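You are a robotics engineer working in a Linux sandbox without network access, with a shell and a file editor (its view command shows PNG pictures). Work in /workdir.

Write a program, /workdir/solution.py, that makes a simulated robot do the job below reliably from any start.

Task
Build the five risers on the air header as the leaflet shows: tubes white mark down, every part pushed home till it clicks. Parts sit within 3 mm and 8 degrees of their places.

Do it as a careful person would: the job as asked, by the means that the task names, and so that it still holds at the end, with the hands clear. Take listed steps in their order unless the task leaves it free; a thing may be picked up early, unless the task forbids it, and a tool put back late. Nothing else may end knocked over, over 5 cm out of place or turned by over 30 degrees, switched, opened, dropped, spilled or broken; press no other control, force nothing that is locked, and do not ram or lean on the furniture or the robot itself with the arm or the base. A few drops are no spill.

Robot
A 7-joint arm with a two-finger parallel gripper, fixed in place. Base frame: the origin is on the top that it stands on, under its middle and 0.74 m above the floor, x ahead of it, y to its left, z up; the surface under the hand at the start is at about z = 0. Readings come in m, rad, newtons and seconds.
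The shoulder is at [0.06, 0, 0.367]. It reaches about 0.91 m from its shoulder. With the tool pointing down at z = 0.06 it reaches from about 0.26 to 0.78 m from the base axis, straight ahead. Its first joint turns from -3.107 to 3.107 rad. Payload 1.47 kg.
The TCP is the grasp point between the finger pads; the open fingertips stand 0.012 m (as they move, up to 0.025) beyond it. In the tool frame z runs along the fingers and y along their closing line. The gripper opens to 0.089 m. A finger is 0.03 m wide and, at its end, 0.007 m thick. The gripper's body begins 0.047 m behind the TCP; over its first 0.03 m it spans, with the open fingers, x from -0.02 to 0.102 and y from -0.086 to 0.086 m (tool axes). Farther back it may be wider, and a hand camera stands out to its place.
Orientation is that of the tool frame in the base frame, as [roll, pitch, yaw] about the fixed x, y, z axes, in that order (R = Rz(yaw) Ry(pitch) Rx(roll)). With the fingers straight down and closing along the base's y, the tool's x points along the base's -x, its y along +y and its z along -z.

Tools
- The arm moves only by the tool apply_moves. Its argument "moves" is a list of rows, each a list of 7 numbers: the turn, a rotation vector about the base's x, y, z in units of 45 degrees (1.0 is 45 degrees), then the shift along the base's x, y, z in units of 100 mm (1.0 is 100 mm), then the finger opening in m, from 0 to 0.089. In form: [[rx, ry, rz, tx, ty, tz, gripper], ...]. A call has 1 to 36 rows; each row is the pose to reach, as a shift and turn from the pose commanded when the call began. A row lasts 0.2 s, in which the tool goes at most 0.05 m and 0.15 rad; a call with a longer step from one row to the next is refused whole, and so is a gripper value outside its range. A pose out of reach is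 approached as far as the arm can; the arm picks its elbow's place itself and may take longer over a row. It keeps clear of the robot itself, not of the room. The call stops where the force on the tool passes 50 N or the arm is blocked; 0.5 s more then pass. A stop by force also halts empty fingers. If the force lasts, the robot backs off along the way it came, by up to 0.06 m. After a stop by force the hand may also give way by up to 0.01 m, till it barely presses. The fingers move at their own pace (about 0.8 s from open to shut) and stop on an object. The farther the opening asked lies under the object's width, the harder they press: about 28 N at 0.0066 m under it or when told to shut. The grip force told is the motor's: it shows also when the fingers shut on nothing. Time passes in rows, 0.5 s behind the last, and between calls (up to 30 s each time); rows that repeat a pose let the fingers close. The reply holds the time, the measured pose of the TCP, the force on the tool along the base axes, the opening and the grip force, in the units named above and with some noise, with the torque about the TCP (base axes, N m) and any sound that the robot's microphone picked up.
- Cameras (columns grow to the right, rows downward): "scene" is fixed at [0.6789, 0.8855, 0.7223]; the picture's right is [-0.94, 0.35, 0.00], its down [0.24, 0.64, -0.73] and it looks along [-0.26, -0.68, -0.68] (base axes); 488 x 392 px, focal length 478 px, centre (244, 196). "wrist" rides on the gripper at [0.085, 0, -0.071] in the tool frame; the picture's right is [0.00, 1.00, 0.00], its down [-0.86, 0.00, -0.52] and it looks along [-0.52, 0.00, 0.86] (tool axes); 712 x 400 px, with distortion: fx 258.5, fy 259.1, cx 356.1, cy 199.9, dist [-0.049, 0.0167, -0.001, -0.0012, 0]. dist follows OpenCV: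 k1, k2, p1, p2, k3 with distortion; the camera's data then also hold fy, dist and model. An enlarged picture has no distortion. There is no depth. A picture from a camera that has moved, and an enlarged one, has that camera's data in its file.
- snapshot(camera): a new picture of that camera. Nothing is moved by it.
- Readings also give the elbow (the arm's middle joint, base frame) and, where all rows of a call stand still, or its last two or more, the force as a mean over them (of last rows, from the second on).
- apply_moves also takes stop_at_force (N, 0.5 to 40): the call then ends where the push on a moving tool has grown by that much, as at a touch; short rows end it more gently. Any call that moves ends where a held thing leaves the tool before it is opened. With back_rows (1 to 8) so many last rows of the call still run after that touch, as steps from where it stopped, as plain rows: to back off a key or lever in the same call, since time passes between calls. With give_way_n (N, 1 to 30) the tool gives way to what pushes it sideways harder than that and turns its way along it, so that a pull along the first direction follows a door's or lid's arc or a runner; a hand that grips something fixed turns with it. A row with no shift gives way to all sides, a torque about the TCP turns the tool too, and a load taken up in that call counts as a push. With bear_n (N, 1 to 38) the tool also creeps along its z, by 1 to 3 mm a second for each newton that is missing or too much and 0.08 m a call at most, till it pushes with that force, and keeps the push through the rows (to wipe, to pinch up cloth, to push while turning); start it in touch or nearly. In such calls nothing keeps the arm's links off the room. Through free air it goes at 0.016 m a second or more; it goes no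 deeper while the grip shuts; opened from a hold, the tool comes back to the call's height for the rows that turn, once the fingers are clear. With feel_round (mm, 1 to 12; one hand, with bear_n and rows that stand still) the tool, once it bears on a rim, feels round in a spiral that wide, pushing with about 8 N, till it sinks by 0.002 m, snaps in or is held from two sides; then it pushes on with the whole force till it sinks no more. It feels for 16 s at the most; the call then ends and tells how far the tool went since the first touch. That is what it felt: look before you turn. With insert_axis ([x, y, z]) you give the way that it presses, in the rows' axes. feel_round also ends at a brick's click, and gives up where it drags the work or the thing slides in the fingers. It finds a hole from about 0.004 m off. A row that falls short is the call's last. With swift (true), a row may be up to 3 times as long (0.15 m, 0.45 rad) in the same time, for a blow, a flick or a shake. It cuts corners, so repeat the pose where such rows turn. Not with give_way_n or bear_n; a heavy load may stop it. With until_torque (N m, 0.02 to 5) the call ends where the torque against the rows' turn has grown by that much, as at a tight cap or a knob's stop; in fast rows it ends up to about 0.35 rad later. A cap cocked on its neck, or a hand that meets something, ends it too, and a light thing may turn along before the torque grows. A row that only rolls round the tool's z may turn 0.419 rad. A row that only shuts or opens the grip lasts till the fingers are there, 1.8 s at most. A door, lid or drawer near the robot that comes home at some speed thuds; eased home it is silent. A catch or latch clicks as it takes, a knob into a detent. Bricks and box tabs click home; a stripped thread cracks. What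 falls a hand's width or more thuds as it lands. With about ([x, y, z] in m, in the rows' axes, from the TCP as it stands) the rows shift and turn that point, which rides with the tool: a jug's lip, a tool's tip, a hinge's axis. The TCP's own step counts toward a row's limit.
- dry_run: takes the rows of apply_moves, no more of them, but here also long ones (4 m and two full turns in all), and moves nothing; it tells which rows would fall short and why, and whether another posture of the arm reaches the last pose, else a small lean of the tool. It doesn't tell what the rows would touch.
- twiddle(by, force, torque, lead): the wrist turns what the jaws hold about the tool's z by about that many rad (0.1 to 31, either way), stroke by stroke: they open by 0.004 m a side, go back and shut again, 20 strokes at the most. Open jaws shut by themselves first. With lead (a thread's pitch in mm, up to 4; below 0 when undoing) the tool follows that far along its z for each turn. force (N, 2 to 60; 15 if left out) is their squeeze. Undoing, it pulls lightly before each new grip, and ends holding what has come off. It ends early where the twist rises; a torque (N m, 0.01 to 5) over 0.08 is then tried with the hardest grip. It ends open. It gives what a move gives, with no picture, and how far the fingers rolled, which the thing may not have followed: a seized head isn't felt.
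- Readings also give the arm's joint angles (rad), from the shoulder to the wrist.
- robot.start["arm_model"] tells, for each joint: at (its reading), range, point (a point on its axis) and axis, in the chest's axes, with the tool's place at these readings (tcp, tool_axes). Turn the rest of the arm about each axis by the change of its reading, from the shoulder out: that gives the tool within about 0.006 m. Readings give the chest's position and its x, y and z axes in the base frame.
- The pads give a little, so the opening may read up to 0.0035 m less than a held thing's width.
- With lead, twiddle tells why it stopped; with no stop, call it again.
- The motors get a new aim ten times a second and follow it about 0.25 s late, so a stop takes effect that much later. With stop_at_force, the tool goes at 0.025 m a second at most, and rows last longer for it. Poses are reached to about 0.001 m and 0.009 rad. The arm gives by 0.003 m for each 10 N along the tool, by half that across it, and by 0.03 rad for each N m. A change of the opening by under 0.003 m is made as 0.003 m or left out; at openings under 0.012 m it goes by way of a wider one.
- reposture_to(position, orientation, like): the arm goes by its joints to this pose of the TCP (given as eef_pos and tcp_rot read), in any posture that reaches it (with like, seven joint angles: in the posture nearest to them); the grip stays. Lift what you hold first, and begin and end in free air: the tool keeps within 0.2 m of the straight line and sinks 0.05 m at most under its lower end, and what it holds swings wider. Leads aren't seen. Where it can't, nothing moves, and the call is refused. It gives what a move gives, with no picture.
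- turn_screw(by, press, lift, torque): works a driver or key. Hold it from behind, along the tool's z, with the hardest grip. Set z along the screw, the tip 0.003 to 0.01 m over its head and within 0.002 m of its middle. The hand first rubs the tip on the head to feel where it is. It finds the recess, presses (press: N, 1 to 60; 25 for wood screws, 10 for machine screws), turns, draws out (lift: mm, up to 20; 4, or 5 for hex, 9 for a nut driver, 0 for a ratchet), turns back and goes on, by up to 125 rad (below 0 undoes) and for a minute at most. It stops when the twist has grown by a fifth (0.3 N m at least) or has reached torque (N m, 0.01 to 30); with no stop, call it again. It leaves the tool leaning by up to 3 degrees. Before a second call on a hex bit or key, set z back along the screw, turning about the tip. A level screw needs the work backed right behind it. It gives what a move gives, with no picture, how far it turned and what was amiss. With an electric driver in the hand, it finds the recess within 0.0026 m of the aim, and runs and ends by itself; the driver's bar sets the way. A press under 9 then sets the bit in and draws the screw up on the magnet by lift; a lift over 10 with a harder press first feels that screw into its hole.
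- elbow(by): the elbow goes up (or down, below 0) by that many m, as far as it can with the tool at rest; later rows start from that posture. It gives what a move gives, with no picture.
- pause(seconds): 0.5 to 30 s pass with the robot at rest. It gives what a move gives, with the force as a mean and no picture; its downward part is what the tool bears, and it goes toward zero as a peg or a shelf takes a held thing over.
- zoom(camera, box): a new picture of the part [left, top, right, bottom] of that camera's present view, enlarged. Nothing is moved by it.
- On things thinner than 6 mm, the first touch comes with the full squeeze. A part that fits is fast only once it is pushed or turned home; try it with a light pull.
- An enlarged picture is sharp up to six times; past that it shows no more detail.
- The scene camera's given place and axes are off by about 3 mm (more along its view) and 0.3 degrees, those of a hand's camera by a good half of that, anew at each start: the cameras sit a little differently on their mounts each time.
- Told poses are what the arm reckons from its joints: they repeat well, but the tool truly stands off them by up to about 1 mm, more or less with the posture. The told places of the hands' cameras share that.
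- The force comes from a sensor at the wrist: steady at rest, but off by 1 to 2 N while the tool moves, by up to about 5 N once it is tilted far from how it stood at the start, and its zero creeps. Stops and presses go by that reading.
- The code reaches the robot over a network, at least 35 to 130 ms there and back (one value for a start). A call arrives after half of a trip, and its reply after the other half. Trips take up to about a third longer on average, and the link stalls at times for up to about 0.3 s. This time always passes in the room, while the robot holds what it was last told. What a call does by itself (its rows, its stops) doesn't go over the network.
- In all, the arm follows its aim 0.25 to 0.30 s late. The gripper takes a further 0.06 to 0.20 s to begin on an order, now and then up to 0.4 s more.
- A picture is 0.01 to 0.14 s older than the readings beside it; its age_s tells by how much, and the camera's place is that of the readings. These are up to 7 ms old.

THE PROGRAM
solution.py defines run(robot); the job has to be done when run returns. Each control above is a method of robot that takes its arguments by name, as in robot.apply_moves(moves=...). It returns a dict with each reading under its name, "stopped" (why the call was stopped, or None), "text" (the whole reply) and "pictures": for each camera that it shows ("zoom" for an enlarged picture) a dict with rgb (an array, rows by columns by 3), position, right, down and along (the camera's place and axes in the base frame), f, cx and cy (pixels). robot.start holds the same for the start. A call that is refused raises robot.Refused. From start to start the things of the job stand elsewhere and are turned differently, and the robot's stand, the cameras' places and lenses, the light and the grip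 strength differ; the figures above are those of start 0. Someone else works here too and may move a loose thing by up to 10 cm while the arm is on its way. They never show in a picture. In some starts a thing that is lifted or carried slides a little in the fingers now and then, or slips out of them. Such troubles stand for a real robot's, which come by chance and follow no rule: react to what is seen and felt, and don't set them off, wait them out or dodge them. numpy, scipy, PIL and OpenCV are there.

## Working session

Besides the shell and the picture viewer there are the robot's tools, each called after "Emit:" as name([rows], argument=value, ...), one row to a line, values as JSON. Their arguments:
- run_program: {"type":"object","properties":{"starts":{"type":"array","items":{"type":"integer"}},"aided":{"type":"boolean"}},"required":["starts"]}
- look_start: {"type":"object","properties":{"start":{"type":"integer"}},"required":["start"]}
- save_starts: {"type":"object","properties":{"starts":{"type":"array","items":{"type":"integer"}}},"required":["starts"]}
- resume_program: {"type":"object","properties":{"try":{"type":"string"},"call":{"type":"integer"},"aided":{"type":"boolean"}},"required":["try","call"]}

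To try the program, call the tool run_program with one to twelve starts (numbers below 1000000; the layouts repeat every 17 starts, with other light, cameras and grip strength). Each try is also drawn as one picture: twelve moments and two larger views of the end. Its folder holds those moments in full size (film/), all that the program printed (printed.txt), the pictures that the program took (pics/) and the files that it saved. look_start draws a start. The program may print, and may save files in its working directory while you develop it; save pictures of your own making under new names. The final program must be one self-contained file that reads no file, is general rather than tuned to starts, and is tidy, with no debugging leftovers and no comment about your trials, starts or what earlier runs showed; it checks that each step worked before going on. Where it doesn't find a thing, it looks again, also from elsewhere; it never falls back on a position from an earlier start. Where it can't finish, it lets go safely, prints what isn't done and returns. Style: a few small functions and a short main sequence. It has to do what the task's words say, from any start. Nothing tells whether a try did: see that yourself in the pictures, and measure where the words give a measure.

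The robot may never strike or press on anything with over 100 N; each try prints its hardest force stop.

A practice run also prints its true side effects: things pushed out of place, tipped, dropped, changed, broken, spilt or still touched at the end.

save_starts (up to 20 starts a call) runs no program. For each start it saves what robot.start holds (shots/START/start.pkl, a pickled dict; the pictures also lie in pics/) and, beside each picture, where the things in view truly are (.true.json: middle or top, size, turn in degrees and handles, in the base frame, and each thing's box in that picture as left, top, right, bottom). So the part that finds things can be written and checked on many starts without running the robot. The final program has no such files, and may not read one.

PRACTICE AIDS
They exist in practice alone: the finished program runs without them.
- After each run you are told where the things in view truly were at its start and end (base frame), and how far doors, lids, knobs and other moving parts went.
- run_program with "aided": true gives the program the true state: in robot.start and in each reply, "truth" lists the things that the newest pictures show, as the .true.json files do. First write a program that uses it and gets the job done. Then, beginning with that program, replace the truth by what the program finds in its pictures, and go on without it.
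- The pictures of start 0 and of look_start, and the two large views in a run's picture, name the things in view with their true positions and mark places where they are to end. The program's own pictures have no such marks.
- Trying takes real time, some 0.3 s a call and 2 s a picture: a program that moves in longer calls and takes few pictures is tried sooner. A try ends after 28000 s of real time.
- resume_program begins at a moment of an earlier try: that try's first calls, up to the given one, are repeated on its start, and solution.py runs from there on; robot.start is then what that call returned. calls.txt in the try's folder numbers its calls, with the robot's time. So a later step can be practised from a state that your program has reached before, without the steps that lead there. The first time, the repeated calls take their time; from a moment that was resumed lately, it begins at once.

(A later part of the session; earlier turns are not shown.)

```bash
cd /workdir; cat src/60_plan.py src/65_shop.py
```

```text
# ---------------------------------------------------------------- planning grasps

BACK = shift(-0.06 * Z)
DOWNWARD = turn(X, np.pi)
PITCHES, ROLLS = np.radians(np.arange(0, 181, 15)), 24


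def pad_lines(width, pitch):
    """Ways for the pads to cross a rod along z at a pitch, from its +x side.

    Each is a tool pose, the lowest and highest points of the rod that the pads cover, and a cost.
    """
    sin, cos, tip, heights = np.sin(pitch), np.cos(pitch), fingertip(width), np.arange(-0.06, 0.06, 0.0005)
    slant = PAD_HALF_WIDTH * abs(cos)
    for bite in (0.0045, 0.007, slant + 0.010 * sin, max(0.013, 2 * slant * min(1, 1.5 * sin))):
        aside = slant + tip * sin - bite
        across, along = -aside * cos - heights * sin, aside * sin - heights * cos
        covered = heights[(np.abs(across) < PAD_HALF_WIDTH) & (along < tip) & (along > tip - PAD_LENGTH)]
        yield shift(aside * X) @ turn(Y, pitch) @ DOWNWARD, covered[0], covered[-1], 120 * max(0, 0.010 - bite)


def blindness(grasps):
    """A cost for grasps in which the camera sees the part end on."""
    return (grasps[..., 2, :3] @ unit(Z - X)) ** 4


@functools.cache
def firm_grasps(kind):
    """Groups of grasps square to a round stretch: (shut and open width), tool poses in the part's frame, costs."""
    laps, groups = MM * np.array([7.5, 9, 10.5, 12, 15, 18, 22, 27, 33]), []
    for (low, high, width), pitch in itertools.product(kind.grips, PITCHES):
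        options = [(shift(height * Z) @ pose, min(high, height + last) - max(low, height + first), cost)
                   for pose, first, last, cost in pad_lines(width, pitch)
                   for height in np.r_[high - laps - first, low + laps - last]]
        poses, contacts, costs = (np.array(column) for column in zip(*options))
        good = (contacts > 0.007) & (hand_clearance(kind.body, poses, width + 0.001) > 0)
        poses, costs = poses[good], (costs + 100 * np.maximum(0, 0.018 - contacts))[good]
        if good.any():
            groups += [((width, width + 0.010), side, costs + blindness(side)) for side in (poses, poses @ HALF_TURN)]
    return groups


def stance_costs(solids, tools, jaws, soft=False):
    """How ill each tool pose suits for gripping; where the hand has no room it is infinite, or if soft, steep."""
    wrists = (tools @ shift(-WRIST[2] * Z))[..., :3, 3]
    gaps, room = np.full((2,) + tools.shape[:-2], -0.02)
    along = ((wrists - SHOULDER) * tools[..., :3, 2]).sum(-1)
    stretch = np.hypot(along, norm(np.cross(wrists - SHOULDER, tools[..., :3, 2]), axis=-1) + WRIST[0])
    near = (wrists[..., 2] > 0.07) & (stretch < FULL_STRETCH + 0.03 * soft)
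    gaps[near] = clearance(solids, tools[near], np.r_[finger_balls(jaws[0]), finger_balls(jaws[1])])
    near = gaps > (-0.006 if soft else 0.0012)
    room[near] = clearance(solids, tools[near], palm_balls(jaws[1]))
    outward = (tools[..., :3, 3] - SHOULDER) * (1, 1, 0)
    easy = unit(unit(outward) * np.clip(norm(outward, axis=-1, keepdims=True) / 0.3 - 1.6, -0.3, 1.5) - Z)
    costs = 1 - (tools[..., :3, 2] * easy).sum(-1) + 300 * np.maximum(0, 0.004 - gaps) + 60 * np.maximum(0, 0.02 - room)
    if soft:
        lacking = [0.0025 - gaps, 0.0065 - room, 0.2 * (stretch + 0.004 - FULL_STRETCH)]
        return costs + 3000 * np.maximum(0, lacking).sum(0)
    return np.where(room > 0.005, costs, np.inf)


def rolls_of(part):
    """Turns about a part's axis in even steps, from the one that brings its x uppermost."""
    return turn(Z, np.arctan2(part.pose[2, 1], part.pose[2, 0]) + circle(ROLLS))


def rated_grasps(kind, jaws, by_ends, figures, side):
    """Grasps, and their costs, for rows of roll, skew, pitch, station on the axis, and offsets on the tool's axes."""
    roll, skew, pitch, station, across, offset, bite = np.moveaxis(figures, -1, 0)
    grasps = (kind.middle @ turn(Z, roll) @ shift(station[..., None] * Z) @ turn(X, skew + side)
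              @ turn(Y, np.pi / 2 + pitch) @ DOWNWARD
              @ shift(np.stack([across, offset, bite + 0.014 - fingertip(jaws[0])], -1)))
    askew = max(by_ends * kind.length / 2, kind.radius) * np.abs(grasps[..., 2, 2] * np.sin(skew))
    depth = np.minimum(PAD_HALF_WIDTH - np.abs(across), bite + 0.014 - askew)
    squeeze = np.maximum(0, 0.003 - hand_clearance(kind.body, grasps, jaws[1]))
    return grasps, (2 + 3 * np.abs(np.sin(2 * skew)) + 40 * np.abs(station) + 120 * np.maximum(0, 0.010 - depth)
                    + 3000 * np.maximum(0, 0.004 - depth) + 1500 * squeeze + blindness(grasps))


def rough_group(solids, part, jaws, by_ends):
    """Grasps from a random search; they may be shallow or askew, but serve to fetch a part from an awkward place."""
    kind, rated = part.kind, functools.partial(rated_grasps, part.kind, jaws, by_ends)

    def total(figures, side):
        grasps, costs = rated(figures, side)
        return costs + stance_costs(solids, part.pose @ rolls_of(part)[0] @ grasps, jaws, soft=True)

    bounds = np.array([np.pi, 0.5, np.pi / 2, (kind.length / 2 - 0.005) * (not by_ends), 0.0115, 0.003, 0.010])
    figures, sides = bounds * RANDOM.uniform(-1, 1, (3000, 7)), np.pi * (RANDOM.integers(2, size=3000) + by_ends / 2)
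    best = np.argsort(total(figures, sides))[:12]
    figures, sides = figures[best], sides[best]
    for spread in 0.85 ** np.arange(14):
        steps = spread * RANDOM.normal(size=(30, 12, 7)) * (0.15, 0.15, 0.2, 0.006, 0.004, 0.001, 0.003)
        tried = np.r_[figures[None], np.clip(figures + steps, -bounds, bounds)]
        figures = tried[total(tried, sides).argmin(0), np.arange(12)]
    figures[:, 0] -= np.round(figures[:, 0] * ROLLS / 2 / np.pi) * 2 * np.pi / ROLLS
    grasps, costs = rated(figures, sides)
    return jaws, grasps[costs < 8], costs[costs < 8]


def rough_grasps(solids, part):
    """Groups of grasps on the flanks and on the ends of a part."""
    solids, kind = join(solids, moved(part.pose, part.kind.handle)), part.kind
    return [rough_group(solids, part, (shut, min(FULL_OPENING, shut + spare)), by_ends)
            for by_ends, shut in enumerate((2 * kind.radius, kind.length)) for spare in (0.007, 0.011)]


def lifted(tool, pose):
    """The tool's pose once the part at a pose is clear: straight up if it stands, else also back along the fingers."""
    return shift(0.05 * Z) @ tool if abs(pose[2, 2]) > 0.9 else shift(0.025 * Z) @ tool @ BACK


def has_room(solids, tool, other, opening):
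    """Whether the hand can shift from one pose to another."""
    return hand_clearance(solids, shift(np.linspace(0, (other - tool)[:3, 3], 7)) @ tool, opening).min() > 0.001


def best_stance(solids, poses, grasp, costs, jaws, now):
    """Cost, index and postures (backed off, there, lifted) for the part's pose that suits the arm best; or None."""
    found = []
    for i in np.argsort(costs):
        if len(found) == 3 or not np.isfinite(costs[i]):
            break
        tool = poses[i] @ grasp
        path = [tool @ BACK, tool, lifted(tool, poses[i])]
        way = reach(solids, path, now)
        if way and has_room(solids, tool, path[0], jaws[1]) and has_room(solids, tool, path[2], jaws[0]):
            found.append((costs[i] + way[1], i, way[0]))
    return min(found, key=lambda stance: stance[0], default=None)


Plan = collections.namedtuple('Plan', 'cost part jaws grasp pick_q place place_q')


def plan_move(solids, part, groups, goals, now):
    """The best Plan to bring a part to one of the goals, which are its poses as held from its +x side; or None."""
    rolls, around = rolls_of(part), join(solids, moved(part.pose, part.kind.handle))
    options, plans = [], []
    for jaws, grasps, costs in groups:
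        picks = stance_costs(around, part.pose @ rolls @ grasps[:, None], jaws)
        some = np.flatnonzero(np.isfinite(picks).any(1))
        some = some[np.argsort(costs[some] + picks[some].min(1))[:20]]
        places = stance_costs(solids, goals @ grasps[some, None], jaws)
        totals = costs[some] + picks[some].min(1) + places.min(1)
        options += [(totals[i], costs[some[i]], jaws, grasps[some[i]], picks[some[i]], places[i])
                    for i in np.argsort(totals)[:3]]
    for total, cost, jaws, grasp, picks, places in sorted(options, key=lambda option: option[0]):
        if len(plans) == 8 or not np.isfinite(total):
            break
        pick = best_stance(around, part.pose @ rolls, grasp, picks, jaws, now)
        place = pick and best_stance(solids, goals, grasp, places, jaws, pick[2][2])
        if place:
            plans.append(Plan(cost + pick[0] + place[0], part, jaws, rolls[pick[1]] @ grasp, pick[2][0],
                              goals[place[1]] @ grasp, place[2][2]))
    return min(plans, key=lambda plan: plan.cost, default=None)


def plan_twist(solids, part, angle, now):
    """A Plan to take a seated part from above, with its handle in view, and turn it about its axis; or None."""
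    width, plans = 2 * part.kind.radius, []
    for grasp in turn(Z, circle(12)) @ shift((part.kind.length - 0.011 + fingertip(width)) * Z) @ DOWNWARD:
        path = part.pose @ turn(Z, np.linspace(0, angle, 9)) @ grasp
        way = reach(solids, [path[0] @ BACK, *path, path[-1] @ BACK], now)
        if way and hand_clearance(solids, path, width + 0.010).min() > 0.003:
            plans.append(Plan(way[1] + grasp[1, 0], part, (width, width + 0.010), grasp, way[0][0], None, None))
    return min(plans, key=lambda plan: plan.cost, default=None)




def above_table(solids):
    return solids[solids['pose'][:, 2, 3] > -0.05]


def open_ways(solids, part):
    """The few shifts that take a part farthest from other things; lengthwise is best, as it then cannot roll."""
    ways = 0.05 * turn(Z, np.arctan2(part.pose[1, 2], part.pose[0, 2]) + circle(16))[:, :3, 0]
    axis = apply(part.pose, np.outer(np.linspace(0, 1, 5), part.kind.length * Z))
    swept = axis + np.linspace(0.2, 1, 5)[:, None, None] * ways[:, None, None]
    room = distances(above_table(solids), swept.reshape(-1, 3)).min(0).reshape(len(ways), -1).clip(max=0.05)
    farther = np.maximum(0.6, norm((part.middle + ways - SHOULDER)[:, :2], axis=1))
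    lengthwise = (np.arange(16) % 8 == 0) & (room.min(1) > 0.6 * part.kind.radius) & (RANDOM.random() < 0.8)
    return ways[np.argsort(0.3 * farther - room.min(1) - room.mean(1) - lengthwise)[:6]]


def plan_drag(solids, part, now):
    """A posture, a tool pose with the shut fingertips just over a part, and a shift towards open table; or None."""
    station, side, tilt, offset = RANDOM.uniform(-1, 1, (4, 1500)) * [[0.3 * part.kind.length], [np.pi], [1.2], [0.005]]
    over = part.middle + station[:, None] * part.pose[:3, 2] + 0.1 * Z
    tops = over - cast(moved(part.pose, part.kind.hull), over, 0 * over - Z)[0][:, None] * Z
    tips = np.c_[0.013 * np.sign(tilt), offset, 0 * tilt + fingertip(0)]
    tools = shift(tops + 0.008 * Z) @ turn(Z, side) @ turn(Y, tilt) @ DOWNWARD @ shift(-tips)
    for way in open_ways(solids, part):
        costs = sum(stance_costs(solids, shift(share * way - 0.008 * Z) @ tools, (0, 0)) for share in (0, 0.5, 1))
        stance = best_stance(solids, tools, np.eye(4), costs + 100 * np.abs(offset), (0, 0), now)
        if stance:
            return stance[2][0], tools[stance[1]], way


# ---------------------------------------------------------------- what is known of the workplace

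class Shop:
    """Where the bench and the leaflet are, which parts are loose, and which are fast on each riser's port."""

    def __init__(self, bench, leaflet):
        self.leaflet = moved(inv(bench) @ leaflet, LEAFLET)
        self.surveyed, self.astray, self.clearings = False, None, 0
        self.anchor(bench)

    def anchor(self, bench):
        self.bench, self.loose = bench, [Part(KINDS[name], bench @ slot, 'racked') for name, slot in RACK]
        self.fast = [[Part(PORT, bench @ port @ shift(-PORT.length * Z), 'fast')] for port in PORTS]

    def parts(self):
        return sum(self.fast, self.loose)

    def solids(self, without=None):
        """All that the robot must keep clear of."""
        unknown = NOTHING if self.surveyed else box(-330, 480, -250, 280, 0, 60)
        fixed = moved(self.bench, join(HEADER, BOARDS, PEGS, TABLE, ROOM, self.leaflet, unknown))
        return join(STAND, fixed, *[moved(part.pose, part.kind.hull) for part in self.parts() if part is not without])

    def scenery(self):
        """The fixed things that may hide a part, or look like one."""
        return join(STAND, moved(self.bench, join(HEADER, ROOM[1:3], self.leaflet[:1])))

    def vantages(self):
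        """Spots of the table to look at; the first five cover the places where the parts are laid out."""
        return apply(self.bench, np.array([(x, y, 0) for x, y in VANTAGES]))

    def unfinished(self):
        return [riser for riser in range(len(RISERS)) if self.to_come(riser)]

    def to_come(self, riser):
        return [KINDS[name] for name in RISERS[riser][len(self.fast[riser]) - 1:]]

    def seat(self, riser):
        """The pose that the riser's next part has when it is home."""
        top = self.fast[riser][-1]
        return top.pose @ shift((top.kind.length - self.to_come(riser)[0].sink) * Z)

    def missing(self):
        """The kinds that are still needed and whose place is not known."""
        needed = collections.Counter(kind for riser in self.unfinished() for kind in self.to_come(riser))
        return list((needed - collections.Counter(part.kind for part in self.loose)).elements())

    def berths(self):
        """The parts that would stand in the rack's empty slots and on the unfinished risers."""
        parts = [Part(KINDS[name], self.bench @ slot, 'racked') for name, slot in RACK]
        for riser in self.unfinished():
            kind, seat = self.to_come(riser)[0], self.seat(riser)
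            parts += [Part(kind, SEATED @ seat, 'seated'), Part(kind, shift(kind.sink * Z) @ seat)]
        return [part for part in parts if all(part.distance(other) > 0.02 for other in self.loose)]

    def forget(self, part):
        """The part's place is no longer certain; the next search begins where it was last."""
        self.loose, self.astray = [other for other in self.loose if other is not part], part

    def fasten(self, riser):
        """The riser's next part has clicked."""
        part = Part(self.to_come(riser)[0], self.seat(riser), 'fast')
        self.loose = [other for other in self.loose if other.kind is not part.kind or other.distance(part) > 0.02]
        self.fast[riser].append(part)

    def lay_bys(self, part, height):
        """Poses for a part lying at a height over two free and handy spots of the table."""
        spots = apply(self.bench, np.mgrid[-0.2:0.44:0.02, -0.15:0.2:0.02, 0:1].reshape(3, -1).T)
        solids = join(above_table(self.solids(part)), moved(self.bench, box(-165, 165, -40, 40, 0, 100)))
        room = np.minimum(distances(solids, spots + 0.01 * Z).min(0), distances(solids, spots + 0.2 * Z).min(0) - 0.08)
        merit = np.minimum(room, 0.08) - 0.3 * np.abs(norm((spots - SHOULDER)[:, :2], axis=1) - 0.5)
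        lying = shift(height * Z) @ part.kind.resting(circle(12))[0]
        lying[:, :2, 3] -= (lying @ part.kind.middle)[:, :2, 3]
        best = np.argsort(-merit - 0.01 * RANDOM.random(len(spots)))[:2]
        return (shift(spots[best, None]) @ lying).reshape(-1, 4, 4)


# ---------------------------------------------------------------- looking

WHOLE = np.array([0.5, 0.5]), 1
# How far a part may be shifted and turned from where it is thought to be: as a rule, and at worst.
PLAY = {'racked': [(0.001, 0.001, 0.0003, 0.005, 0.005, 0.005)],
        'resting': [(0.002, 0.002, 0.0003, 0.01, 0.01, 0.08), (0.004, 0.004, 0.002, 0.06, 0.06, 0.15)],
        'held': [(0.0015, 0.0003, 0.0015, 0.01, 0.04, 0.01), (0.005, 0.0005, 0.005, 0.03, 0.15, 0.03)],
        'seated': [(0.0008, 0.0008, 0.001, 0.01, 0.01, 0.03)],
        'fast': [(0.001, 0.001, 0.0002, 0.002, 0.002, 0.002)]}


def find_workplace(arm):
    """The bench and the leaflet, roughly; the arm goes elsewhere, high over the table, until they show."""
    for heading in (-0.9, 0, 0.9, None):
        for camera in ('scene', 'wrist'):
            view = arm.picture(camera, *WHOLE)
            bench, bench_score = find_bench(view)
            leaflet, leaflet_score = find_leaflet(view, bench)
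            if bench_score > 0.65 and leaflet_score > 0.55:
                return Shop(bench, leaflet)
        if heading is not None:
            spot = apply(turn(Z, heading), np.array([(0.45, 0, 0.3)]))[0]
            arm.overlook(join(STAND, box(-1500, 1500, -1500, 1500, -200, 280)), spot, 0.25, 0)
    raise Setback('the header and the leaflet are not to be seen')


def measure_bench(arm, shop):
    """Measures the header, and the camera's place on the hand, from close views of the ports."""
    arm.overlook(shop.solids(), shop.bench[:3, 3], 0.33, 0)
    bench, score = find_bench(arm.picture('wrist', *WHOLE))
    if score > 0.6 and np.abs(between(shop.bench, bench)).max() < 0.06:
        shop.anchor(bench)
    ports, shots = [(shop.bench @ port)[:3, 3] for port in PORTS], []
    for _ in range(4):
        arm.overlook(shop.solids(), ports[2], 0.22, 0.4, [tool for tool, _ in shots])
        shots += [(arm.pose, arm.close_up(port, 0.07)) for port in ports]
    bench, camera, weight = calibrate(shots, shop.bench, arm.camera)
    if weight < 100:
        raise Setback('the ports could not be measured')
    arm.camera = camera
    shop.anchor(bench)
    return shop


def in_line(solids, eye, part, reach, margin):
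    """The solids near the lines from an eye to a part, drawn out by a factor."""
    aims = apply(part.pose, np.outer((0, 0.5, 1), part.kind.length * Z))
    return solids[distances(solids, np.linspace(eye, eye + reach * (aims - eye), 60).reshape(-1, 3)).min(1) < margin]


def sighting(arm, shop, views, part):
    """The pose, near a part's, at which views from one place show it best, and how well, up to 1."""
    kind, eye, axes = part.kind, views[0].eye, arm.pose[:3, :3] if part is arm.load else np.eye(3)
    others = [other.rods for other in shop.parts() + [arm.load] if other not in (part, None)]
    others = in_line(join(moved(shop.bench, RACK_TOP), *others), eye, part, 2, kind.radius + 0.008)
    scenery = shop.scenery()
    for view in views:
        view.explain(in_line(scenery[~scenery['round']], eye, part, 0.85, 0.002), 0)
    pose, share = part.pose, -1
    for play in PLAY[part.state]:
        if share < 0.4:
            found = best_fit(views, kind, part.pose, play, axes, others)
            pose, share = found if found[1] > share + 0.1 else (pose, share)
    if share < 0.15 or part.state == 'fast':
        return pose, share
    if len(kind.handle):
        pose = fit(views, kind, with_handle(views, kind, pose, others), PLAY[part.state][0], axes, others)[0]
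    return by_mark(views, kind, pose, 0.04), share


def inspect(arm, shop, part):
    """A part's pose from a close look; None if it is not where it is thought to be."""
    pose, share = sighting(arm, shop, [arm.close_up(part.middle, part.kind.length + 0.04)], part)
    return pose if share > 0.15 else None


def check_on(arm, shop, part):
    """Corrects a loose part's pose from a close look."""
    pose = inspect(arm, shop, part)
    if pose is None:
        shop.forget(part)
        raise Setback(f'the {part.kind.name} is not where it was thought to be')
    part.pose = pose


def look_over(arm, shop, spot, lean=0.0, earlier=()):
    """Views of the table round a spot; parts that are gone are forgotten, and parts found in a berth are noted."""
    try:
        arm.overlook(shop.solids(), spot, 0.33 - 0.1 * lean, lean, earlier)
    except Setback:
        return []
    views = arm.panorama()
    for part in shop.loose + shop.berths():
        near, known = [view for view in views if view.shows(part.middle)], part in shop.loose
        aslant = unit(views[0].eye - part.middle)[2] < 0.94
        if near and (known or aslant and part.kind in shop.missing()):
            pose, share = sighting(arm, shop, near, part)
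            if known and share < 0.08 and agreement(near, part)[1] < -0.2:
                shop.loose.remove(part)
            elif not known and share > 0.35 and agreement(near, Part(part.kind, pose))[1] > 0.25:
                shop.loose.append(Part(part.kind, pose, part.state))
    return views


def pick_out(shop, views):
    """Notes the missing parts that the views show; a valve that has hardly moved keeps its way round."""
    for view in views:
        view.explain(join(shop.scenery(), *[part.rods for part in shop.parts()]), 0.0025)
    for part in detect(views, shop.missing(), shop.bench, shop.surveyed):
        last = shop.astray
        if last and len(part.kind.handle) and part.distance(last) < 0.03 and part.pose[:3, 2] @ last.pose[:3, 2] < 0:
            part.pose = part.pose @ part.kind.end_for_end
        shop.loose.append(part)


def search(arm, shop):
    """Looks at one spot after another, from three sides, until every part that is needed has been found."""
    spots = shop.vantages()
    if shop.astray:
        last = shop.astray.middle * (1, 1, 0)
        spots = [last, *sorted(spots, key=lambda spot: norm(spot - last))]
    arm.grip(FULL_OPENING)
    for spot in spots:
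        views, stands = [], []
        while shop.missing() and len(stands) < 3:
            views += look_over(arm, shop, spot, 0.55 if stands else 0, stands)
            stands.append(arm.pose)
        pick_out(shop, views)
    shop.astray = None
```

```bash
cd /workdir; cat src/70_job.py
```

```text
# ---------------------------------------------------------------- handling a part

JOINT_STIFFNESS = np.array([610, 610, 900, 900, 900, 550, 550])


def heading_error(pose, goal):
    """The turn about its axis that gives a part the goal's heading."""
    return np.arctan2(pose[:3, 1] @ goal[:3, 0], pose[:3, 0] @ goal[:3, 0])


def headed_like(pose, seat):
    """The seat, turned about its axis to the heading of a pose."""
    return seat @ turn(Z, -heading_error(pose, seat))


def feel_to(arm, pose, force, pace=0.005):
    """Moves to a pose unless something is in the way; returns how far short the tool stays."""
    arm.move(pose, stop_at_force=force, pace=pace)
    return norm(between(arm.pose, pose)[:3])


def stand_off(arm, shop, plan):
    """Brings the open hand before a part and looks at it; returns the tool's pose for gripping it."""
    part, before = plan.part, plan.part.pose
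    arm.grip(plan.jaws[1])
    arm.travel(shop.solids(), plan.pick_q, before @ plan.grasp @ BACK)
    check_on(arm, shop, part)
    return part.pose @ turn(Z, heading_error(part.pose, before)) @ plan.grasp


def release(arm, shop, plan):
    """Opens the hand and backs off."""
    arm.load = None
    shop.forget(plan.part)
    arm.grip(plan.jaws[1])
    feel_to(arm, arm.pose @ BACK, 10)


def let_go(arm, shop, plan, state):
    """Releases a part, and checks that it stays."""
    part = plan.part
    release(arm, shop, plan)
    part.pose = settled(part.kind, part.pose, shop.bench) if state == 'resting' else part.pose
    shop.loose, shop.astray, part.state = shop.loose + [part], None, state
    check_on(arm, shop, part)


def take_hold(arm, shop, plan, tool):
    """Goes in from the stand-off and grips the part."""
    part, (shut, wide) = plan.part, plan.jaws
    around = join(shop.solids(part), moved(part.pose, part.kind.handle))
    if not is_near(arm.pose, tool @ BACK, 0.014, 0.28) or hand_clearance(around, tool, wide) < 0:
        raise Setback(f'the {part.kind.name} has to be taken another way')
    if not is_near(arm.pose, tool @ BACK, 0.0025, 0.035):
        feel_to(arm, tool @ BACK, 5)
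    if feel_to(arm, tool, 5) > 0.0025 or not 0.7 * shut < arm.grip(0) < wide - 0.002:
        release(arm, shop, plan)
        raise Setback(f'the {part.kind.name} could not be gripped')
    shop.forget(part)
    centred = shift(tool[:3, 1] * (tool[:3, 1] @ between(tool, arm.pose)[:3]))
    arm.load, part.pose, part.state = part, centred @ part.pose, 'held'


def carry(arm, shop, tool, q):
    """Takes the held part to just above where it is with the tool at a pose."""
    arm.travel(shop.solids(), q, lifted(tool, tool @ inv(arm.pose) @ arm.load.pose))


def lay_down(arm, shop, tool, q):
    carry(arm, shop, tool, q)
    feel_to(arm, tool, 4, pace=0.003)


@contextlib.contextmanager
def holding(arm, shop, plan):
    """Picks a part up; it goes back where it was unless it is left elsewhere."""
    state, tool = plan.part.state, stand_off(arm, shop, plan)
    take_hold(arm, shop, plan, tool)
    if feel_to(arm, lifted(tool, plan.part.pose), 15) > 0.005:
        let_go(arm, shop, plan, state)
        raise Setback(f'the {plan.part.kind.name} does not come free')
    q = arm.q
    try:
        yield
    finally:
        if arm.load:
            lay_down(arm, shop, tool, q)
            let_go(arm, shop, plan, state)


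def aim(arm, shop, riser):
    """Looks at the held part and at the riser; returns the tool's pose that puts the part nearly home."""
    part, top = arm.load, shop.fast[riser][-1]
    held, below = inspect(arm, shop, part), inspect(arm, shop, top)
    part.pose = part.pose if held is None else held
    aside = np.zeros(3) if below is None else between(top.pose, below)[:3] * (1, 1, 0)
    seat = shift(aside) @ NEARLY_HOME @ shop.seat(riser)
    tool = headed_like(part.pose, seat) @ inv(part.pose) @ arm.pose
    if part.pose[2, 2] < 0.8 or hand_clearance(shop.solids(), shift(0.003 * Z) @ tool, arm.reply['opening']) < 0:
        raise Setback(f'the {part.kind.name} sits badly in the fingers')
    return tool


def insert(arm, shop, riser):
    """Slides the held part nearly home; after a miss it aims nearer or farther, which the camera judges least well."""
    part = arm.load
    for farther in (0, 0.004, -0.004):
        tool = aim(arm, shop, riser)
        tool = shift(farther * unit((part.middle - (arm.pose @ arm.camera)[:3, 3]) * (1, 1, 0))) @ tool
        feel_to(arm, shift((part.kind.sink + 0.002) * Z) @ tool, 5)
        slack = min(0.003, part.kind.sink / 4)
        if feel_to(arm, tool, 4, pace=0.002) > slack:
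            arm.nudge(np.zeros(6), rest=1, bear_n=10, feel_round=4, insert_axis=[0, 0, -1])
        left = between(arm.pose, tool)[:3]
        if norm(left[:2]) < 0.005 and left[2] > -slack:
            part.pose = SEATED @ headed_like(part.pose, shop.seat(riser))
            return
        feel_to(arm, shift(0.03 * Z) @ arm.pose, 15)
        feel_to(arm, lifted(tool, part.pose), 10)
    part.misses += 1
    raise Setback(f'the {part.kind.name} does not go in')


def face_front(arm, shop, part, seat):
    """Turns a seated valve until its handle faces the front."""
    for _ in range(3):
        plan = plan_twist(shop.solids(part), part, heading_error(part.pose, seat), arm.q)
        if plan is None:
            break
        tool = stand_off(arm, shop, plan)
        if abs(heading_error(part.pose, seat)) > 0.04:
            take_hold(arm, shop, plan, tool)
            arm.nudge(np.r_[0, 0, 0, heading_error(part.pose, seat) * Z], until_torque=0.6)
            let_go(arm, shop, plan, 'seated')
        if abs(heading_error(part.pose, seat)) < 0.06:
            return
    raise Setback(f'the {part.kind.name} could not be turned to the front')


def bear_down(arm, idle, clicks):
    """From a touch, presses straight down, harder and harder, until a click is heard; then eases off."""
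    touch, total = arm.pose, np.zeros(6)
    for push in (13, 21, 28, 34, 39, 43, 44, 44):
        j, force = jacobian(links(arm.q)), np.array(arm.reply.get('mean force', arm.reply['contact_force'])) - idle
        slip = between(arm.pose, touch)
        if arm.clicks > clicks or force[2] > 41 or norm(slip[:3]) > 0.008:
            break
        step = (j / JOINT_STIFFNESS @ j.T)[:, :3] @ (force - push * Z) + 0.5 * slip * (1, 1, 0, 1, 1, 1)
        total += step
        if arm.nudge(step, rest=2, pace=0.003)['stopped']:
            return
    arm.nudge(-total, pace=0.005)


def stand_over(arm, shop, part, seat):
    """Brings the shut fingertips over a seated part; returns the tool's pose for touching it when it is home."""
    poses = seat @ turn(Z, circle(24))
    on_top = shift((part.kind.length + fingertip(0)) * Z) @ DOWNWARD
    solids, tools = shop.solids(part), poses @ on_top
    costs = stance_costs(solids, tools, (0, 0)) + 0.3 * norm(between(arm.pose, tools)[:, 3:], axis=1)
    stance = best_stance(solids, poses, on_top, costs, (0, 0), arm.q)
    if stance is None:
        raise Setback(f'the {part.kind.name} cannot be reached from above')
    arm.grip(0)
    arm.travel(shop.solids(), stance[2][2], lifted(tools[stance[1]], seat))
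    return tools[stance[1]]


def press(arm, shop, part, seat):
    """Presses a seated part home; one that does not click is taken to be upside down or cocked."""
    clicks = arm.clicks
    tool, idle = stand_over(arm, shop, part, seat), arm.force()
    touched = arm.move(shift(-0.006 * Z) @ tool, stop_at_force=3, pace=0.002)['stopped']
    proud = arm.pose[2, 3] - tool[2, 3]
    if touched and proud < 0.005:
        bear_down(arm, idle, clicks)
    arm.move(lifted(tool, seat))
    if not touched:
        shop.forget(part)
        raise Setback(f'the {part.kind.name} is not on its riser')
    if arm.clicks == clicks:
        part.pose, part.state = shift((proud - SEATED[2, 3]) * Z) @ headed_like(part.pose, seat), 'resting'
        if proud < 0.005 and (part.kind.mark or len(part.kind.handle)):
            part.pose = part.pose @ part.kind.end_for_end
        else:
            part.misses = 2
        raise Setback(f'the {part.kind.name} does not click')


# ---------------------------------------------------------------- the job

def drag_clear(arm, shop, parts):
    """Draws the first of the parts that the fingertips can get at towards open table."""
    for part in parts:
        plan = plan_drag(shop.solids(part), part, arm.q)
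        if plan:
            q, tool, way = plan
            arm.grip(0)
            arm.travel(shop.solids(), q, tool @ BACK)
            shop.forget(part)
            feel_to(arm, tool, 5)
            feel_to(arm, shift(-0.014 * Z) @ tool, 5, pace=0.002)
            arm.nudge(np.zeros(6), rest=3, bear_n=8, insert_axis=[0, 0, -1])
            arm.nudge(np.r_[way, 0, 0, 0], pace=0.004, bear_n=8, insert_axis=[0, 0, -1])
            feel_to(arm, shift(0.02 * Z) @ arm.pose @ BACK, 10)
            return
    shop.forget(parts[0])
    raise Setback(f'the {parts[0].kind.name} cannot be reached')


def move_aside(arm, shop, parts):
    """Lays the first of the parts that can be gripped on a free spot, where it is easy to take; else drags one."""
    for part, height in itertools.product(parts, (0.0015, 0.009, 0.017)):
        grasps = firm_grasps(part.kind) + rough_grasps(shop.solids(part), part)
        plan = plan_move(shop.solids(part), part, grasps, shop.lay_bys(part, height), arm.q)
        if plan:
            with holding(arm, shop, plan):
                lay_down(arm, shop, plan.place, plan.place_q)
                return release(arm, shop, plan)
    return drag_clear(arm, shop, parts)


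def shut_in(arm, shop):
    """The loose parts that could not be fetched from beside the finished risers."""
    risers = moved(shop.bench, join(*[moved(port, rod(0, 140, 22)) for port in PORTS]))
    beside = [part for part in shop.loose
              if part.pose[2, 2] < 0.9 and distances(risers, part.middle[None] + 0.06 * Z).min() < 0.07]
    return [part for part in beside if not plan_move(join(shop.solids(part), risers), part, firm_grasps(part.kind),
                                                     shop.lay_bys(part, 0.0015), arm.q)]


def fetch(arm, shop, riser):
    """Seats the riser's next part and returns it; or only brings one within easy reach, and returns None."""
    home = Part(shop.to_come(riser)[0], shop.seat(riser))
    parts = sorted((part for part in shop.loose if part.kind is home.kind), key=home.distance)
    if not parts:
        raise Setback(f'no {home.kind.name} is to be seen')
    if home.distance(parts[0]) < 0.02:
        parts = parts[:1]
        if parts[0].state == 'seated' and parts[0].pose[2, 2] > 0.9:
            return parts[0]
    goals = NEARLY_HOME @ home.pose @ turn(Z, circle(24))
    for part in parts:
        plan = part.misses < 2 and plan_move(shop.solids(part), part, firm_grasps(part.kind), goals, arm.q)
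        if plan:
            with holding(arm, shop, plan):
                carry(arm, shop, plan.place, plan.place_q)
                insert(arm, shop, riser)
                let_go(arm, shop, plan, 'seated')
            return part
    neighbours = [other for other in shop.loose if other not in parts and other.distance(parts[0]) < 0.07]
    return move_aside(arm, shop, parts + neighbours)


def add_part(arm, shop, riser):
    """Makes the next part of a riser fast, or takes a step towards that."""
    clicks, seat = arm.clicks, shop.seat(riser)
    try:
        part = fetch(arm, shop, riser)
        if part and arm.clicks == clicks and len(part.kind.handle):
            face_front(arm, shop, part, seat)
        if part and arm.clicks == clicks:
            press(arm, shop, part, seat)
    finally:
        if arm.clicks > clicks:
            shop.fasten(riser)


def set_down(arm):
    """Lowers whatever is in the hand until it touches, and lets it go."""
    arm.load = None
    for _ in range(4):
        if feel_to(arm, shift(-0.15 * Z) @ arm.pose, 4) > 0.005:
            break
    arm.grip(arm.reply['opening'] + 0.010)
    feel_to(arm, arm.pose @ BACK, 10)


def attempt(step, arm, *arguments):
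    """Runs a step and returns its result; after a setback, says so, frees the hand and returns None."""
    try:
        return step(arm, *arguments)
    except (Setback, arm.robot.Refused) as setback:
        print('setback:', setback)
    if arm.load:
        attempt(set_down, arm)


def take_stock(arm, shop):
    """Finds the missing parts, and makes room along the header."""
    attempt(search, arm, shop)
    while shop.clearings < 10 and (parts := shut_in(arm, shop)):
        shop.clearings += 1
        attempt(move_aside, arm, shop, parts)
        attempt(search, arm, shop)


def survey(arm):
    """Finds the bench and the parts."""
    shop = measure_bench(arm, find_workplace(arm))
    pick_out(shop, [view for spot in shop.vantages()[:5] for view in look_over(arm, shop, spot)])
    shop.surveyed = True
    take_stock(arm, shop)
    return shop


def build(arm, shop):
    """Works upward, always on the riser whose next part ends lowest, so that the hand has room."""
    tries = collections.Counter()

    def turn_of(riser):
        top = shop.seat(riser)[2, 3] + shop.to_come(riser)[0].length
        return top + 0.05 * max(0, tries[riser, len(shop.fast[riser])] - 4)

    while waiting := [riser for riser in shop.unfinished() if tries[riser, len(shop.fast[riser])] < 12]:
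        riser = min(waiting, key=turn_of)
        kind = shop.to_come(riser)[0]
        if shop.missing() and (shop.astray or all(part.kind is not kind for part in shop.loose)):
            take_stock(arm, shop)
        tries[riser, len(shop.fast[riser])] += 1 if any(part.kind is kind for part in shop.loose) else 5
        attempt(add_part, arm, shop, riser)


def stand_clear(arm, shop):
    arm.overlook(shop.solids(), shop.bench[:3, 3] + 0.2 * Z, 0.22, 0)


def run(robot):
    arm = Arm(robot)
    shop = attempt(survey, arm) or attempt(survey, arm)
    if shop is None:
        print('not done: nothing was built')
        return
    build(arm, shop)
    attempt(stand_clear, arm, shop)
    for riser in shop.unfinished():
        print(f'not done on port {riser + 1}:', ', '.join(kind.name for kind in shop.to_come(riser)))
```

```bash
cd /workdir; cat tmp/t9.py; cat tmp/t38.py; cat dev/hook.py; cat tmp/sum.py
```

```text
from lib import *
cal=pickle.load(open('tmp/cal.pkl','rb')); PP=pickle.load(open('tmp/parts.pkl','rb'))
LEAF=pickle.load(open('tmp/leaf.pkl','rb'))
def shop_of(i):
    B,C=cal[i]; shop=Shop(B,B@LEAF[i]); shop.surveyed=True
    shop.loose+=[Part(KINDS[k],settled(KINDS[k],p,B)) for k,p in PP[i]]
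    return shop
def desc(plan):
    g=plan.grasp; T=plan.part.pose@g
    return 'b%.0f sk%.0f t%.0f r%.0f %.1f'%(np.degrees(np.arccos(-g[2,2]))*(1 if g[2,0]<=1e-6 else -1),np.degrees(np.arcsin(np.clip(g[2,1],-1,1))),np.degrees(np.arccos(np.clip(-T[2,2],-1,1))),np.degrees(np.arcsin(T[2,1])),plan.cost)
class A_: pass
def aside(shop,part,q):
    for h in (0.0015,0.009,0.017):
        plan=plan_move(shop.solids(part),part,firm_grasps(part.kind)+rough_grasps(shop.solids(part),part),shop.lay_bys(part,h),q)
        if plan:
            d=desc(plan)+' j%.0f'%(plan.jaws[1]*1000); part.pose=shift(-h*Z)@plan.place@inv(plan.grasp); return d+' h%.0f'%(h*1000)
def job(i):
    shop=shop_of(i); q=A(start(i)['joint angles']); out='%d:'%i; t=time.time(); arm=A_(); arm.q=q
    for p in shut_in(arm,shop): out+=' (shut %s %s)'%(p.kind.name,aside(shop,p,q))
    while shop.unfinished():
        r=min(shop.unfinished(),key=lambda r:shop.seat(r)[2,3]+shop.to_come(r)[0].length)
        kind=shop.to_come(r)[0]; seat=shop.seat(r); plan=None; goals=NEARLY_HOME@seat@turn(Z,circle(24))
        for part in sorted([p for p in shop.loose if p.kind is kind],key=Part(kind,seat).distance):
            plan=plan_move(shop.solids(part),part,firm_grasps(kind),goals,q)
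            if plan: break
        if plan:
            if plan.cost>6: out+=' %s %s;'%(kind.name[:3],desc(plan))
        elif (d:=aside(shop,part,q)):
            out+=' [%s %s'%(kind.name[:3],d); p2=plan_move(shop.solids(part),part,firm_grasps(kind),goals,q)
            out+='->%s]'%('%.1f'%p2.cost if p2 else '**NONE**')
        else: out+=' **%s NONE r%.2f t%.0f b%s**'%(kind.name,np.linalg.norm((part.middle-SHOULDER)[:2]),np.degrees(np.arccos(part.pose[2,2])),(apply(inv(shop.bench),part.middle[None])[0]*1000).round())
        part.pose=seat
        if len(kind.handle):
            for ang in (-3,-1.5,1.5):
                part.pose=seat@turn(Z,-ang)
                if not plan_twist(shop.solids(part),part,ang,q): out+=' notwist P%d %.1f'%(r+1,ang)
            part.pose=seat
        shop.fasten(r)
    return out+' %.0fs'%(time.time()-t)
if __name__=='__main__':
    from multiprocessing import Pool
    S=[int(a) for a in sys.argv[1:]] or range(17)
    with Pool(2) as pool:
        for r in pool.imap(job,S): print(r,flush=True)
from t9 import *
import lib
shop=shop_of(6); q=A(start(6)['joint angles'])
print([(p.kind.name,round(norm((p.middle-SHOULDER)[:2]),3)) for p in shop.loose if norm((p.middle-SHOULDER)[:2])>.72])
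part=max([p for p in shop.loose if p.kind.name=='coupler'],key=lambda p:norm((p.middle-SHOULDER)[:2])); old=part.pose
print(part.middle,part.pose[:3,2],[t for t in things(6) if 'coupler' in t['name']])
for k in range(6):
    part.pose=old; t=time.time(); print(aside(shop,part,q),'%.0f'%(time.time()-t))
part.pose=old; r=plan_drag(shop.solids(part),part,q); print(r and r[2])
for i in range(17):
    s=shop_of(i); print(i,[(p.kind.name[:6],round(norm((p.middle-SHOULDER)[:2]),3)) for p in s.loose if norm((p.middle-SHOULDER)[:2])>.77 and p.state!='racked'], round(max(norm((p.middle-SHOULDER)[:2]) for p in s.loose if p.state=='racked'),3))


# ---- dev hooks
import signal, time, pickle, traceback
signal.alarm(4500)
np.set_printoptions(precision=3, suppress=True, linewidth=220)
T0 = time.time(); CALLS = [0]; ARM = [None]
def log(*a): print('%4.0f %3d' % (time.time() - T0, CALLS[0]), *a, file=open('log.txt', 'a'))
print_ = print
def mm(v): return str((np.asarray(v) * 1000).round(1))
def tw(v): return mm(v[:3]) + str(np.degrees(v[3:]).round(1))
_init = View.__init__
def init(self, picture, pose): _init(self, picture, pose); self.raw = picture
View.__init__ = init
_picture = Arm.picture
SHOTS = [0]; TAG = ['']; LASTV = [None]
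def picture(self, camera, middle, zoom):
    v = _picture(self, camera, middle, zoom); CALLS[0] += 1
    p = dict(v.raw); p['png'] = cv2.imencode('.png', p.pop('rgb'))[1]
    v.number = SHOTS[0]; LASTV[0] = v
    pickle.dump(dict(p, tool=self.pose, q=self.q, view=v.pose, tag=TAG[0], opening=self.reply['opening']), open('v%03d.pkl' % SHOTS[0], 'wb')); SHOTS[0] += 1
    return v
Arm.picture = picture
_trace = Arm.trace
def trace(self, corners, pose):
    ok = _trace(self, corners, pose)
    if not ok: log('  TRACE FAILED at', self.q, 'goal', corners[-1], len(corners), self.reply['stopped'])
    return ok
Arm.trace = trace
_note = Arm.note
KNOWN = ('time', 'eef_pos', 'tcp_rot', 'contact_force', 'torque', 'opening', 'grip_force', 'joint angles', 'elbow', 'chest position', 'chest axes', "joints allow a turn about the tool's z of", 'mean force', 'mean torque')
def note(self, reply):
    CALLS[0] += 1; ARM[0] = self
    extra = [l for l in reply['text'].split('\n') if l.split(':')[0] not in KNOWN and 'stops so' not in l and l.strip()]
    if extra or TAG[0] in ('bear_down', 'insert', 'take_hold', 'let_go', 'lay_down', 'drag_clear'):
        log('    %s t=%.0f' % (TAG[0], reply['time']), mm(reply['eef_pos']), 'F', reply.get('mean force', reply['contact_force']), 'T', reply['torque'], 'o', reply['opening'], str(extra)[:260] if extra else '')
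    PEAK[0] = max(PEAK[0], reply['contact_force'][2])
    return _note(self, reply)
Arm.note = note
def tagged(name, before=None, after=None):
    f = globals()[name]
    def g(*a, **k):
        old = TAG[0]; TAG[0] = name
        try:
            s = before(*a, **k) if before else None
            r = f(*a, **k)
            if after: after(s, r, *a, **k)
            return r
        except Setback as e:
            if name in ('add_part', 'search', 'survey'): log('SETBACK in', name, e)
            raise
        except Exception as e:
            if name in ('add_part', 'search', 'survey', 'run'): log('EXC', traceback.format_exc())
            raise
        finally: TAG[0] = old
    globals()[name] = g
def desc(plan):
    g = plan.grasp; T = plan.part.pose @ g
    return '%s at %s b%.0f sk%.0f t%.0f r%.0f cost %.1f jaws %s' % (plan.part.kind.name, mm(plan.part.middle), np.degrees(np.arccos(np.clip(-g[2, 2], -1, 1))) * (1 if g[2, 0] <= 1e-6 else -1), np.degrees(np.arcsin(np.clip(g[2, 1], -1, 1))), np.degrees(np.arccos(np.clip(-T[2, 2], -1, 1))), np.degrees(np.arcsin(T[2, 1])), plan.cost, mm(plan.jaws))
_sighting = sighting
def sighting(arm, shop, views, part):
    pose, share = _sighting(arm, shop, views, part)
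    axes = arm.pose[:3, :3] if part is arm.load else np.eye(3)
    d = between(part.pose @ part.kind.middle, pose @ part.kind.middle); v = views[0]
    if TAG[0] not in ('search', 'survey'):
        log('  look v%03d' % v.number, part.state, part.kind.name, tw(np.r_[d[:3] @ axes, d[3:] @ axes]), 'share %.2f' % share)
        pickle.dump(dict(name=part.kind.name, old=part.pose, new=pose, share=share, state=part.state, held=part is arm.load, bench=shop.bench, leaflet=shop.leaflet,
                         others=[(p.kind.name, p.pose) for p in shop.parts() + [arm.load] if p not in (part, None)]), open('i%03d.pkl' % v.number, 'wb'))
    elif (share < 0.12) == (part in shop.loose) and (share < 0.12 or share > 0.27):
        log('  sight v%03d' % v.number, 'known' if part in shop.loose else 'berth', part.state, part.kind.name, mm(part.middle), 'share %.2f' % share)
    return pose, share
_detect = detect
def detect(views, wanted, bench, fallen):
    t = time.time(); found = _detect(views, wanted, bench, fallen)
    if views and wanted: log('  detect v%03d-v%03d' % (views[0].number, views[-1].number), [k.name for k in wanted][:3], '%.0f s' % (time.time() - t))
    if found: log('  found', '; '.join('%s %s t%.0f' % (p.kind.name, (p.middle * 1000).round().astype(int), np.degrees(np.arccos(np.clip(p.pose[2, 2], -1, 1)))) for p in found))
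    return found
def save(shop, arm): pickle.dump(dict(bench=shop.bench, leaflet=shop.leaflet, camera=arm.camera, q=arm.q, loose=[(p.kind.name, p.pose, p.state) for p in shop.loose], fast=[[(p.kind.name, p.pose) for p in r] for r in shop.fast]), open('s%03d.pkl' % CALLS[0], 'wb'))
tagged('add_part', lambda arm, shop, riser: (save(shop, arm), log('== P%d' % (riser + 1), shop.to_come(riser)[0].name)))
tagged('stand_off', lambda arm, shop, plan: log('  go for', desc(plan)))
tagged('take_hold', None, lambda s, r, arm, shop, plan, tool: log('  held, opening', arm.reply['opening']))
tagged('move_aside', lambda arm, shop, parts: (save(shop, arm), log('  move aside', [p.kind.name for p in parts])))
tagged('search', lambda arm, shop: (save(shop, arm), log('search', [k.name for k in shop.missing()] if shop.surveyed else '')), lambda s, r, arm, shop: shop.missing() and log('  still missing', [k.name for k in shop.missing()]))
tagged('measure_bench', None, lambda s, r, arm, shop: log('bench', mm(shop.bench[:3, 3])))
tagged('face_front', lambda arm, shop, part, seat: log('  twist %.0f' % np.degrees(heading_error(part.pose, seat))), lambda s, r, arm, shop, part, seat: log('  twisted to %.1f' % np.degrees(heading_error(part.pose, seat))))
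AIM = [None]
tagged('aim', None, lambda s, r, *a: AIM.__setitem__(0, (r, CALLS[0])))
tagged('insert', None, lambda s, r, arm, shop, riser: log('  in', 'direct' if CALLS[0] - AIM[0][1] == 2 else 'FELT', mm(between(AIM[0][0], arm.pose)[:3]), 'F', arm.reply['contact_force']))
PEAK = [0]
tagged('bear_down', lambda arm, idle, clicks: (PEAK.__setitem__(0, 0), arm.pose)[1], lambda s, r, arm, idle, clicks: log('  pressed from z', mm(s[2, 3]), 'peak %.0f' % PEAK[0], 'click' if arm.clicks > clicks else 'NO CLICK'))
_cal = calibrate
def calibrate(*a):
    r = _cal(*a); log('cal weight %.0f' % r[2]); return r
tagged('build', None, lambda s, r, arm, shop: (save(shop, arm), log('END', [len(shop.to_come(r)) for r in range(5)], 'sim %.0f' % arm.reply['time'])))
for n in ('survey', 'lay_down', 'let_go', 'carry', 'press', 'run', 'set_down'): tagged(n)
DROP = DROPRATE
DICE = np.random.default_rng(int(time.time() * 1000) % 100000); FUSE = [None]; DROPPED = set(); STEP = [None]
def _armed(s, r, arm, shop, plan, tool):
    if STEP[0] not in DROPPED and plan.place is not None and DICE.random() < DROP * (1.5 if 'tube' in plan.part.kind.name else 1): FUSE[0] = DICE.integers(1, 7)
tagged('take_hold', None, _armed)
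tagged('fetch', lambda arm, shop, riser: STEP.__setitem__(0, (riser, len(shop.fast[riser]))))
_note2 = Arm.note
def note2(self, reply):
    r = _note2(self, reply)
    if FUSE[0] is not None:
        FUSE[0] -= 1
        if self.load is None or FUSE[0] == 0 or TAG[0] == 'insert':
            FUSE[0] = None
            if self.load:
                DROPPED.add(STEP[0]); log('  DROP (practice)', self.load.kind.name, mm(self.load.middle))
                self.robot.apply_moves(moves=[[0] * 6 + [min(0.089, reply['opening'] + 0.008)]] * 4)
                r = _note2(self, self.robot.apply_moves(moves=[[0] * 6 + [0.0]]))
    return r
Arm.note = note2
tagged('drag_clear', lambda arm, shop, parts: (save(shop, arm), log('  drag', [p.kind.name for p in parts])))
STATE = RESUMESTATE
if STATE:
    def survey(arm):
        S = pickle.loads(bytes.fromhex(STATE)); shop = Shop(S['bench'], S['bench']); shop.leaflet = S['leaflet']; shop.surveyed = True
        ALL = dict(KINDS, port=PORT); arm.camera = S['camera']
        shop.loose = [Part(KINDS[n], p, s) for n, p, s in S['loose']]; shop.fast = [[Part(ALL[n], p, 'fast') for n, p in r] for r in S['fast']]
        take_stock(arm, shop)
        return shop
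    _arm_init = Arm.__init__
    def arm_init(self, robot):
        robot.start['pictures'] = {c: robot.snapshot(camera=c)['pictures'][c] for c in ('scene', 'wrist')}
        _arm_init(self, robot)
    Arm.__init__ = arm_init
    def build(arm, shop): pass
import sys,re,glob
for d in sorted(glob.glob('runs/'+sys.argv[1]+'*')):
    L=[l.rstrip() for l in open(d+'/log.txt')]
    print('#####',d); cur=''; shown=False; n=0; felt=0; tf=0; peaks=[]
    for l in [l for l,p in zip(L,[""]+L) if l!=p and "SETBACK in move_aside" not in l]:
        body=l[9:]
        if body.startswith('==') or body.startswith('search'): cur=l; shown=False
        odd=False
        if 'TRACE FAILED' in l: tf+=1; continue
        if 'in FELT' in l:
            felt+=1; v=[float(x) for x in re.search(r'\[(.*?)\]',l).group(1).split()]
            odd=max(abs(v[0]),abs(v[1]))>2
        m=re.search(r'peak (\d+) (.*)',l)
        if m: peaks.append(int(m.group(1))); odd=m.group(2)!='click'
        m=re.search(r'look v\d+ (\w+) .*?\[(.*?)\]\[(.*?)\] share ([\d.-]+)',l)
        if m:
            s=[abs(float(x)) for x in m.group(2).split()]; r=[abs(float(x)) for x in m.group(3).split()]
            odd=float(m.group(4))<.3 or max(s)>3.2 or max(r[:2])>(30 if m.group(1)=='resting' else 8) or r[2]>15
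        if body.startswith('    '): odd=bool(re.search('thud|left the tool|force on the tool passed|blocked|50 N|crack',l))
        if any(k in body for k in ('SETBACK','EXC','END','move aside','sight v','still missing','Error','DROP')) or (body.startswith('search [') ) or ('found' in body and n>0): odd=True
        if body.startswith('=='): n+=1
        if odd:
            if not shown and cur!=l: print(cur[:100])
            shown=True; print(l[:210])
    print('felt',felt,'tracefail',tf,'peaks',min(peaks or [0]),max(peaks or [0]))
```

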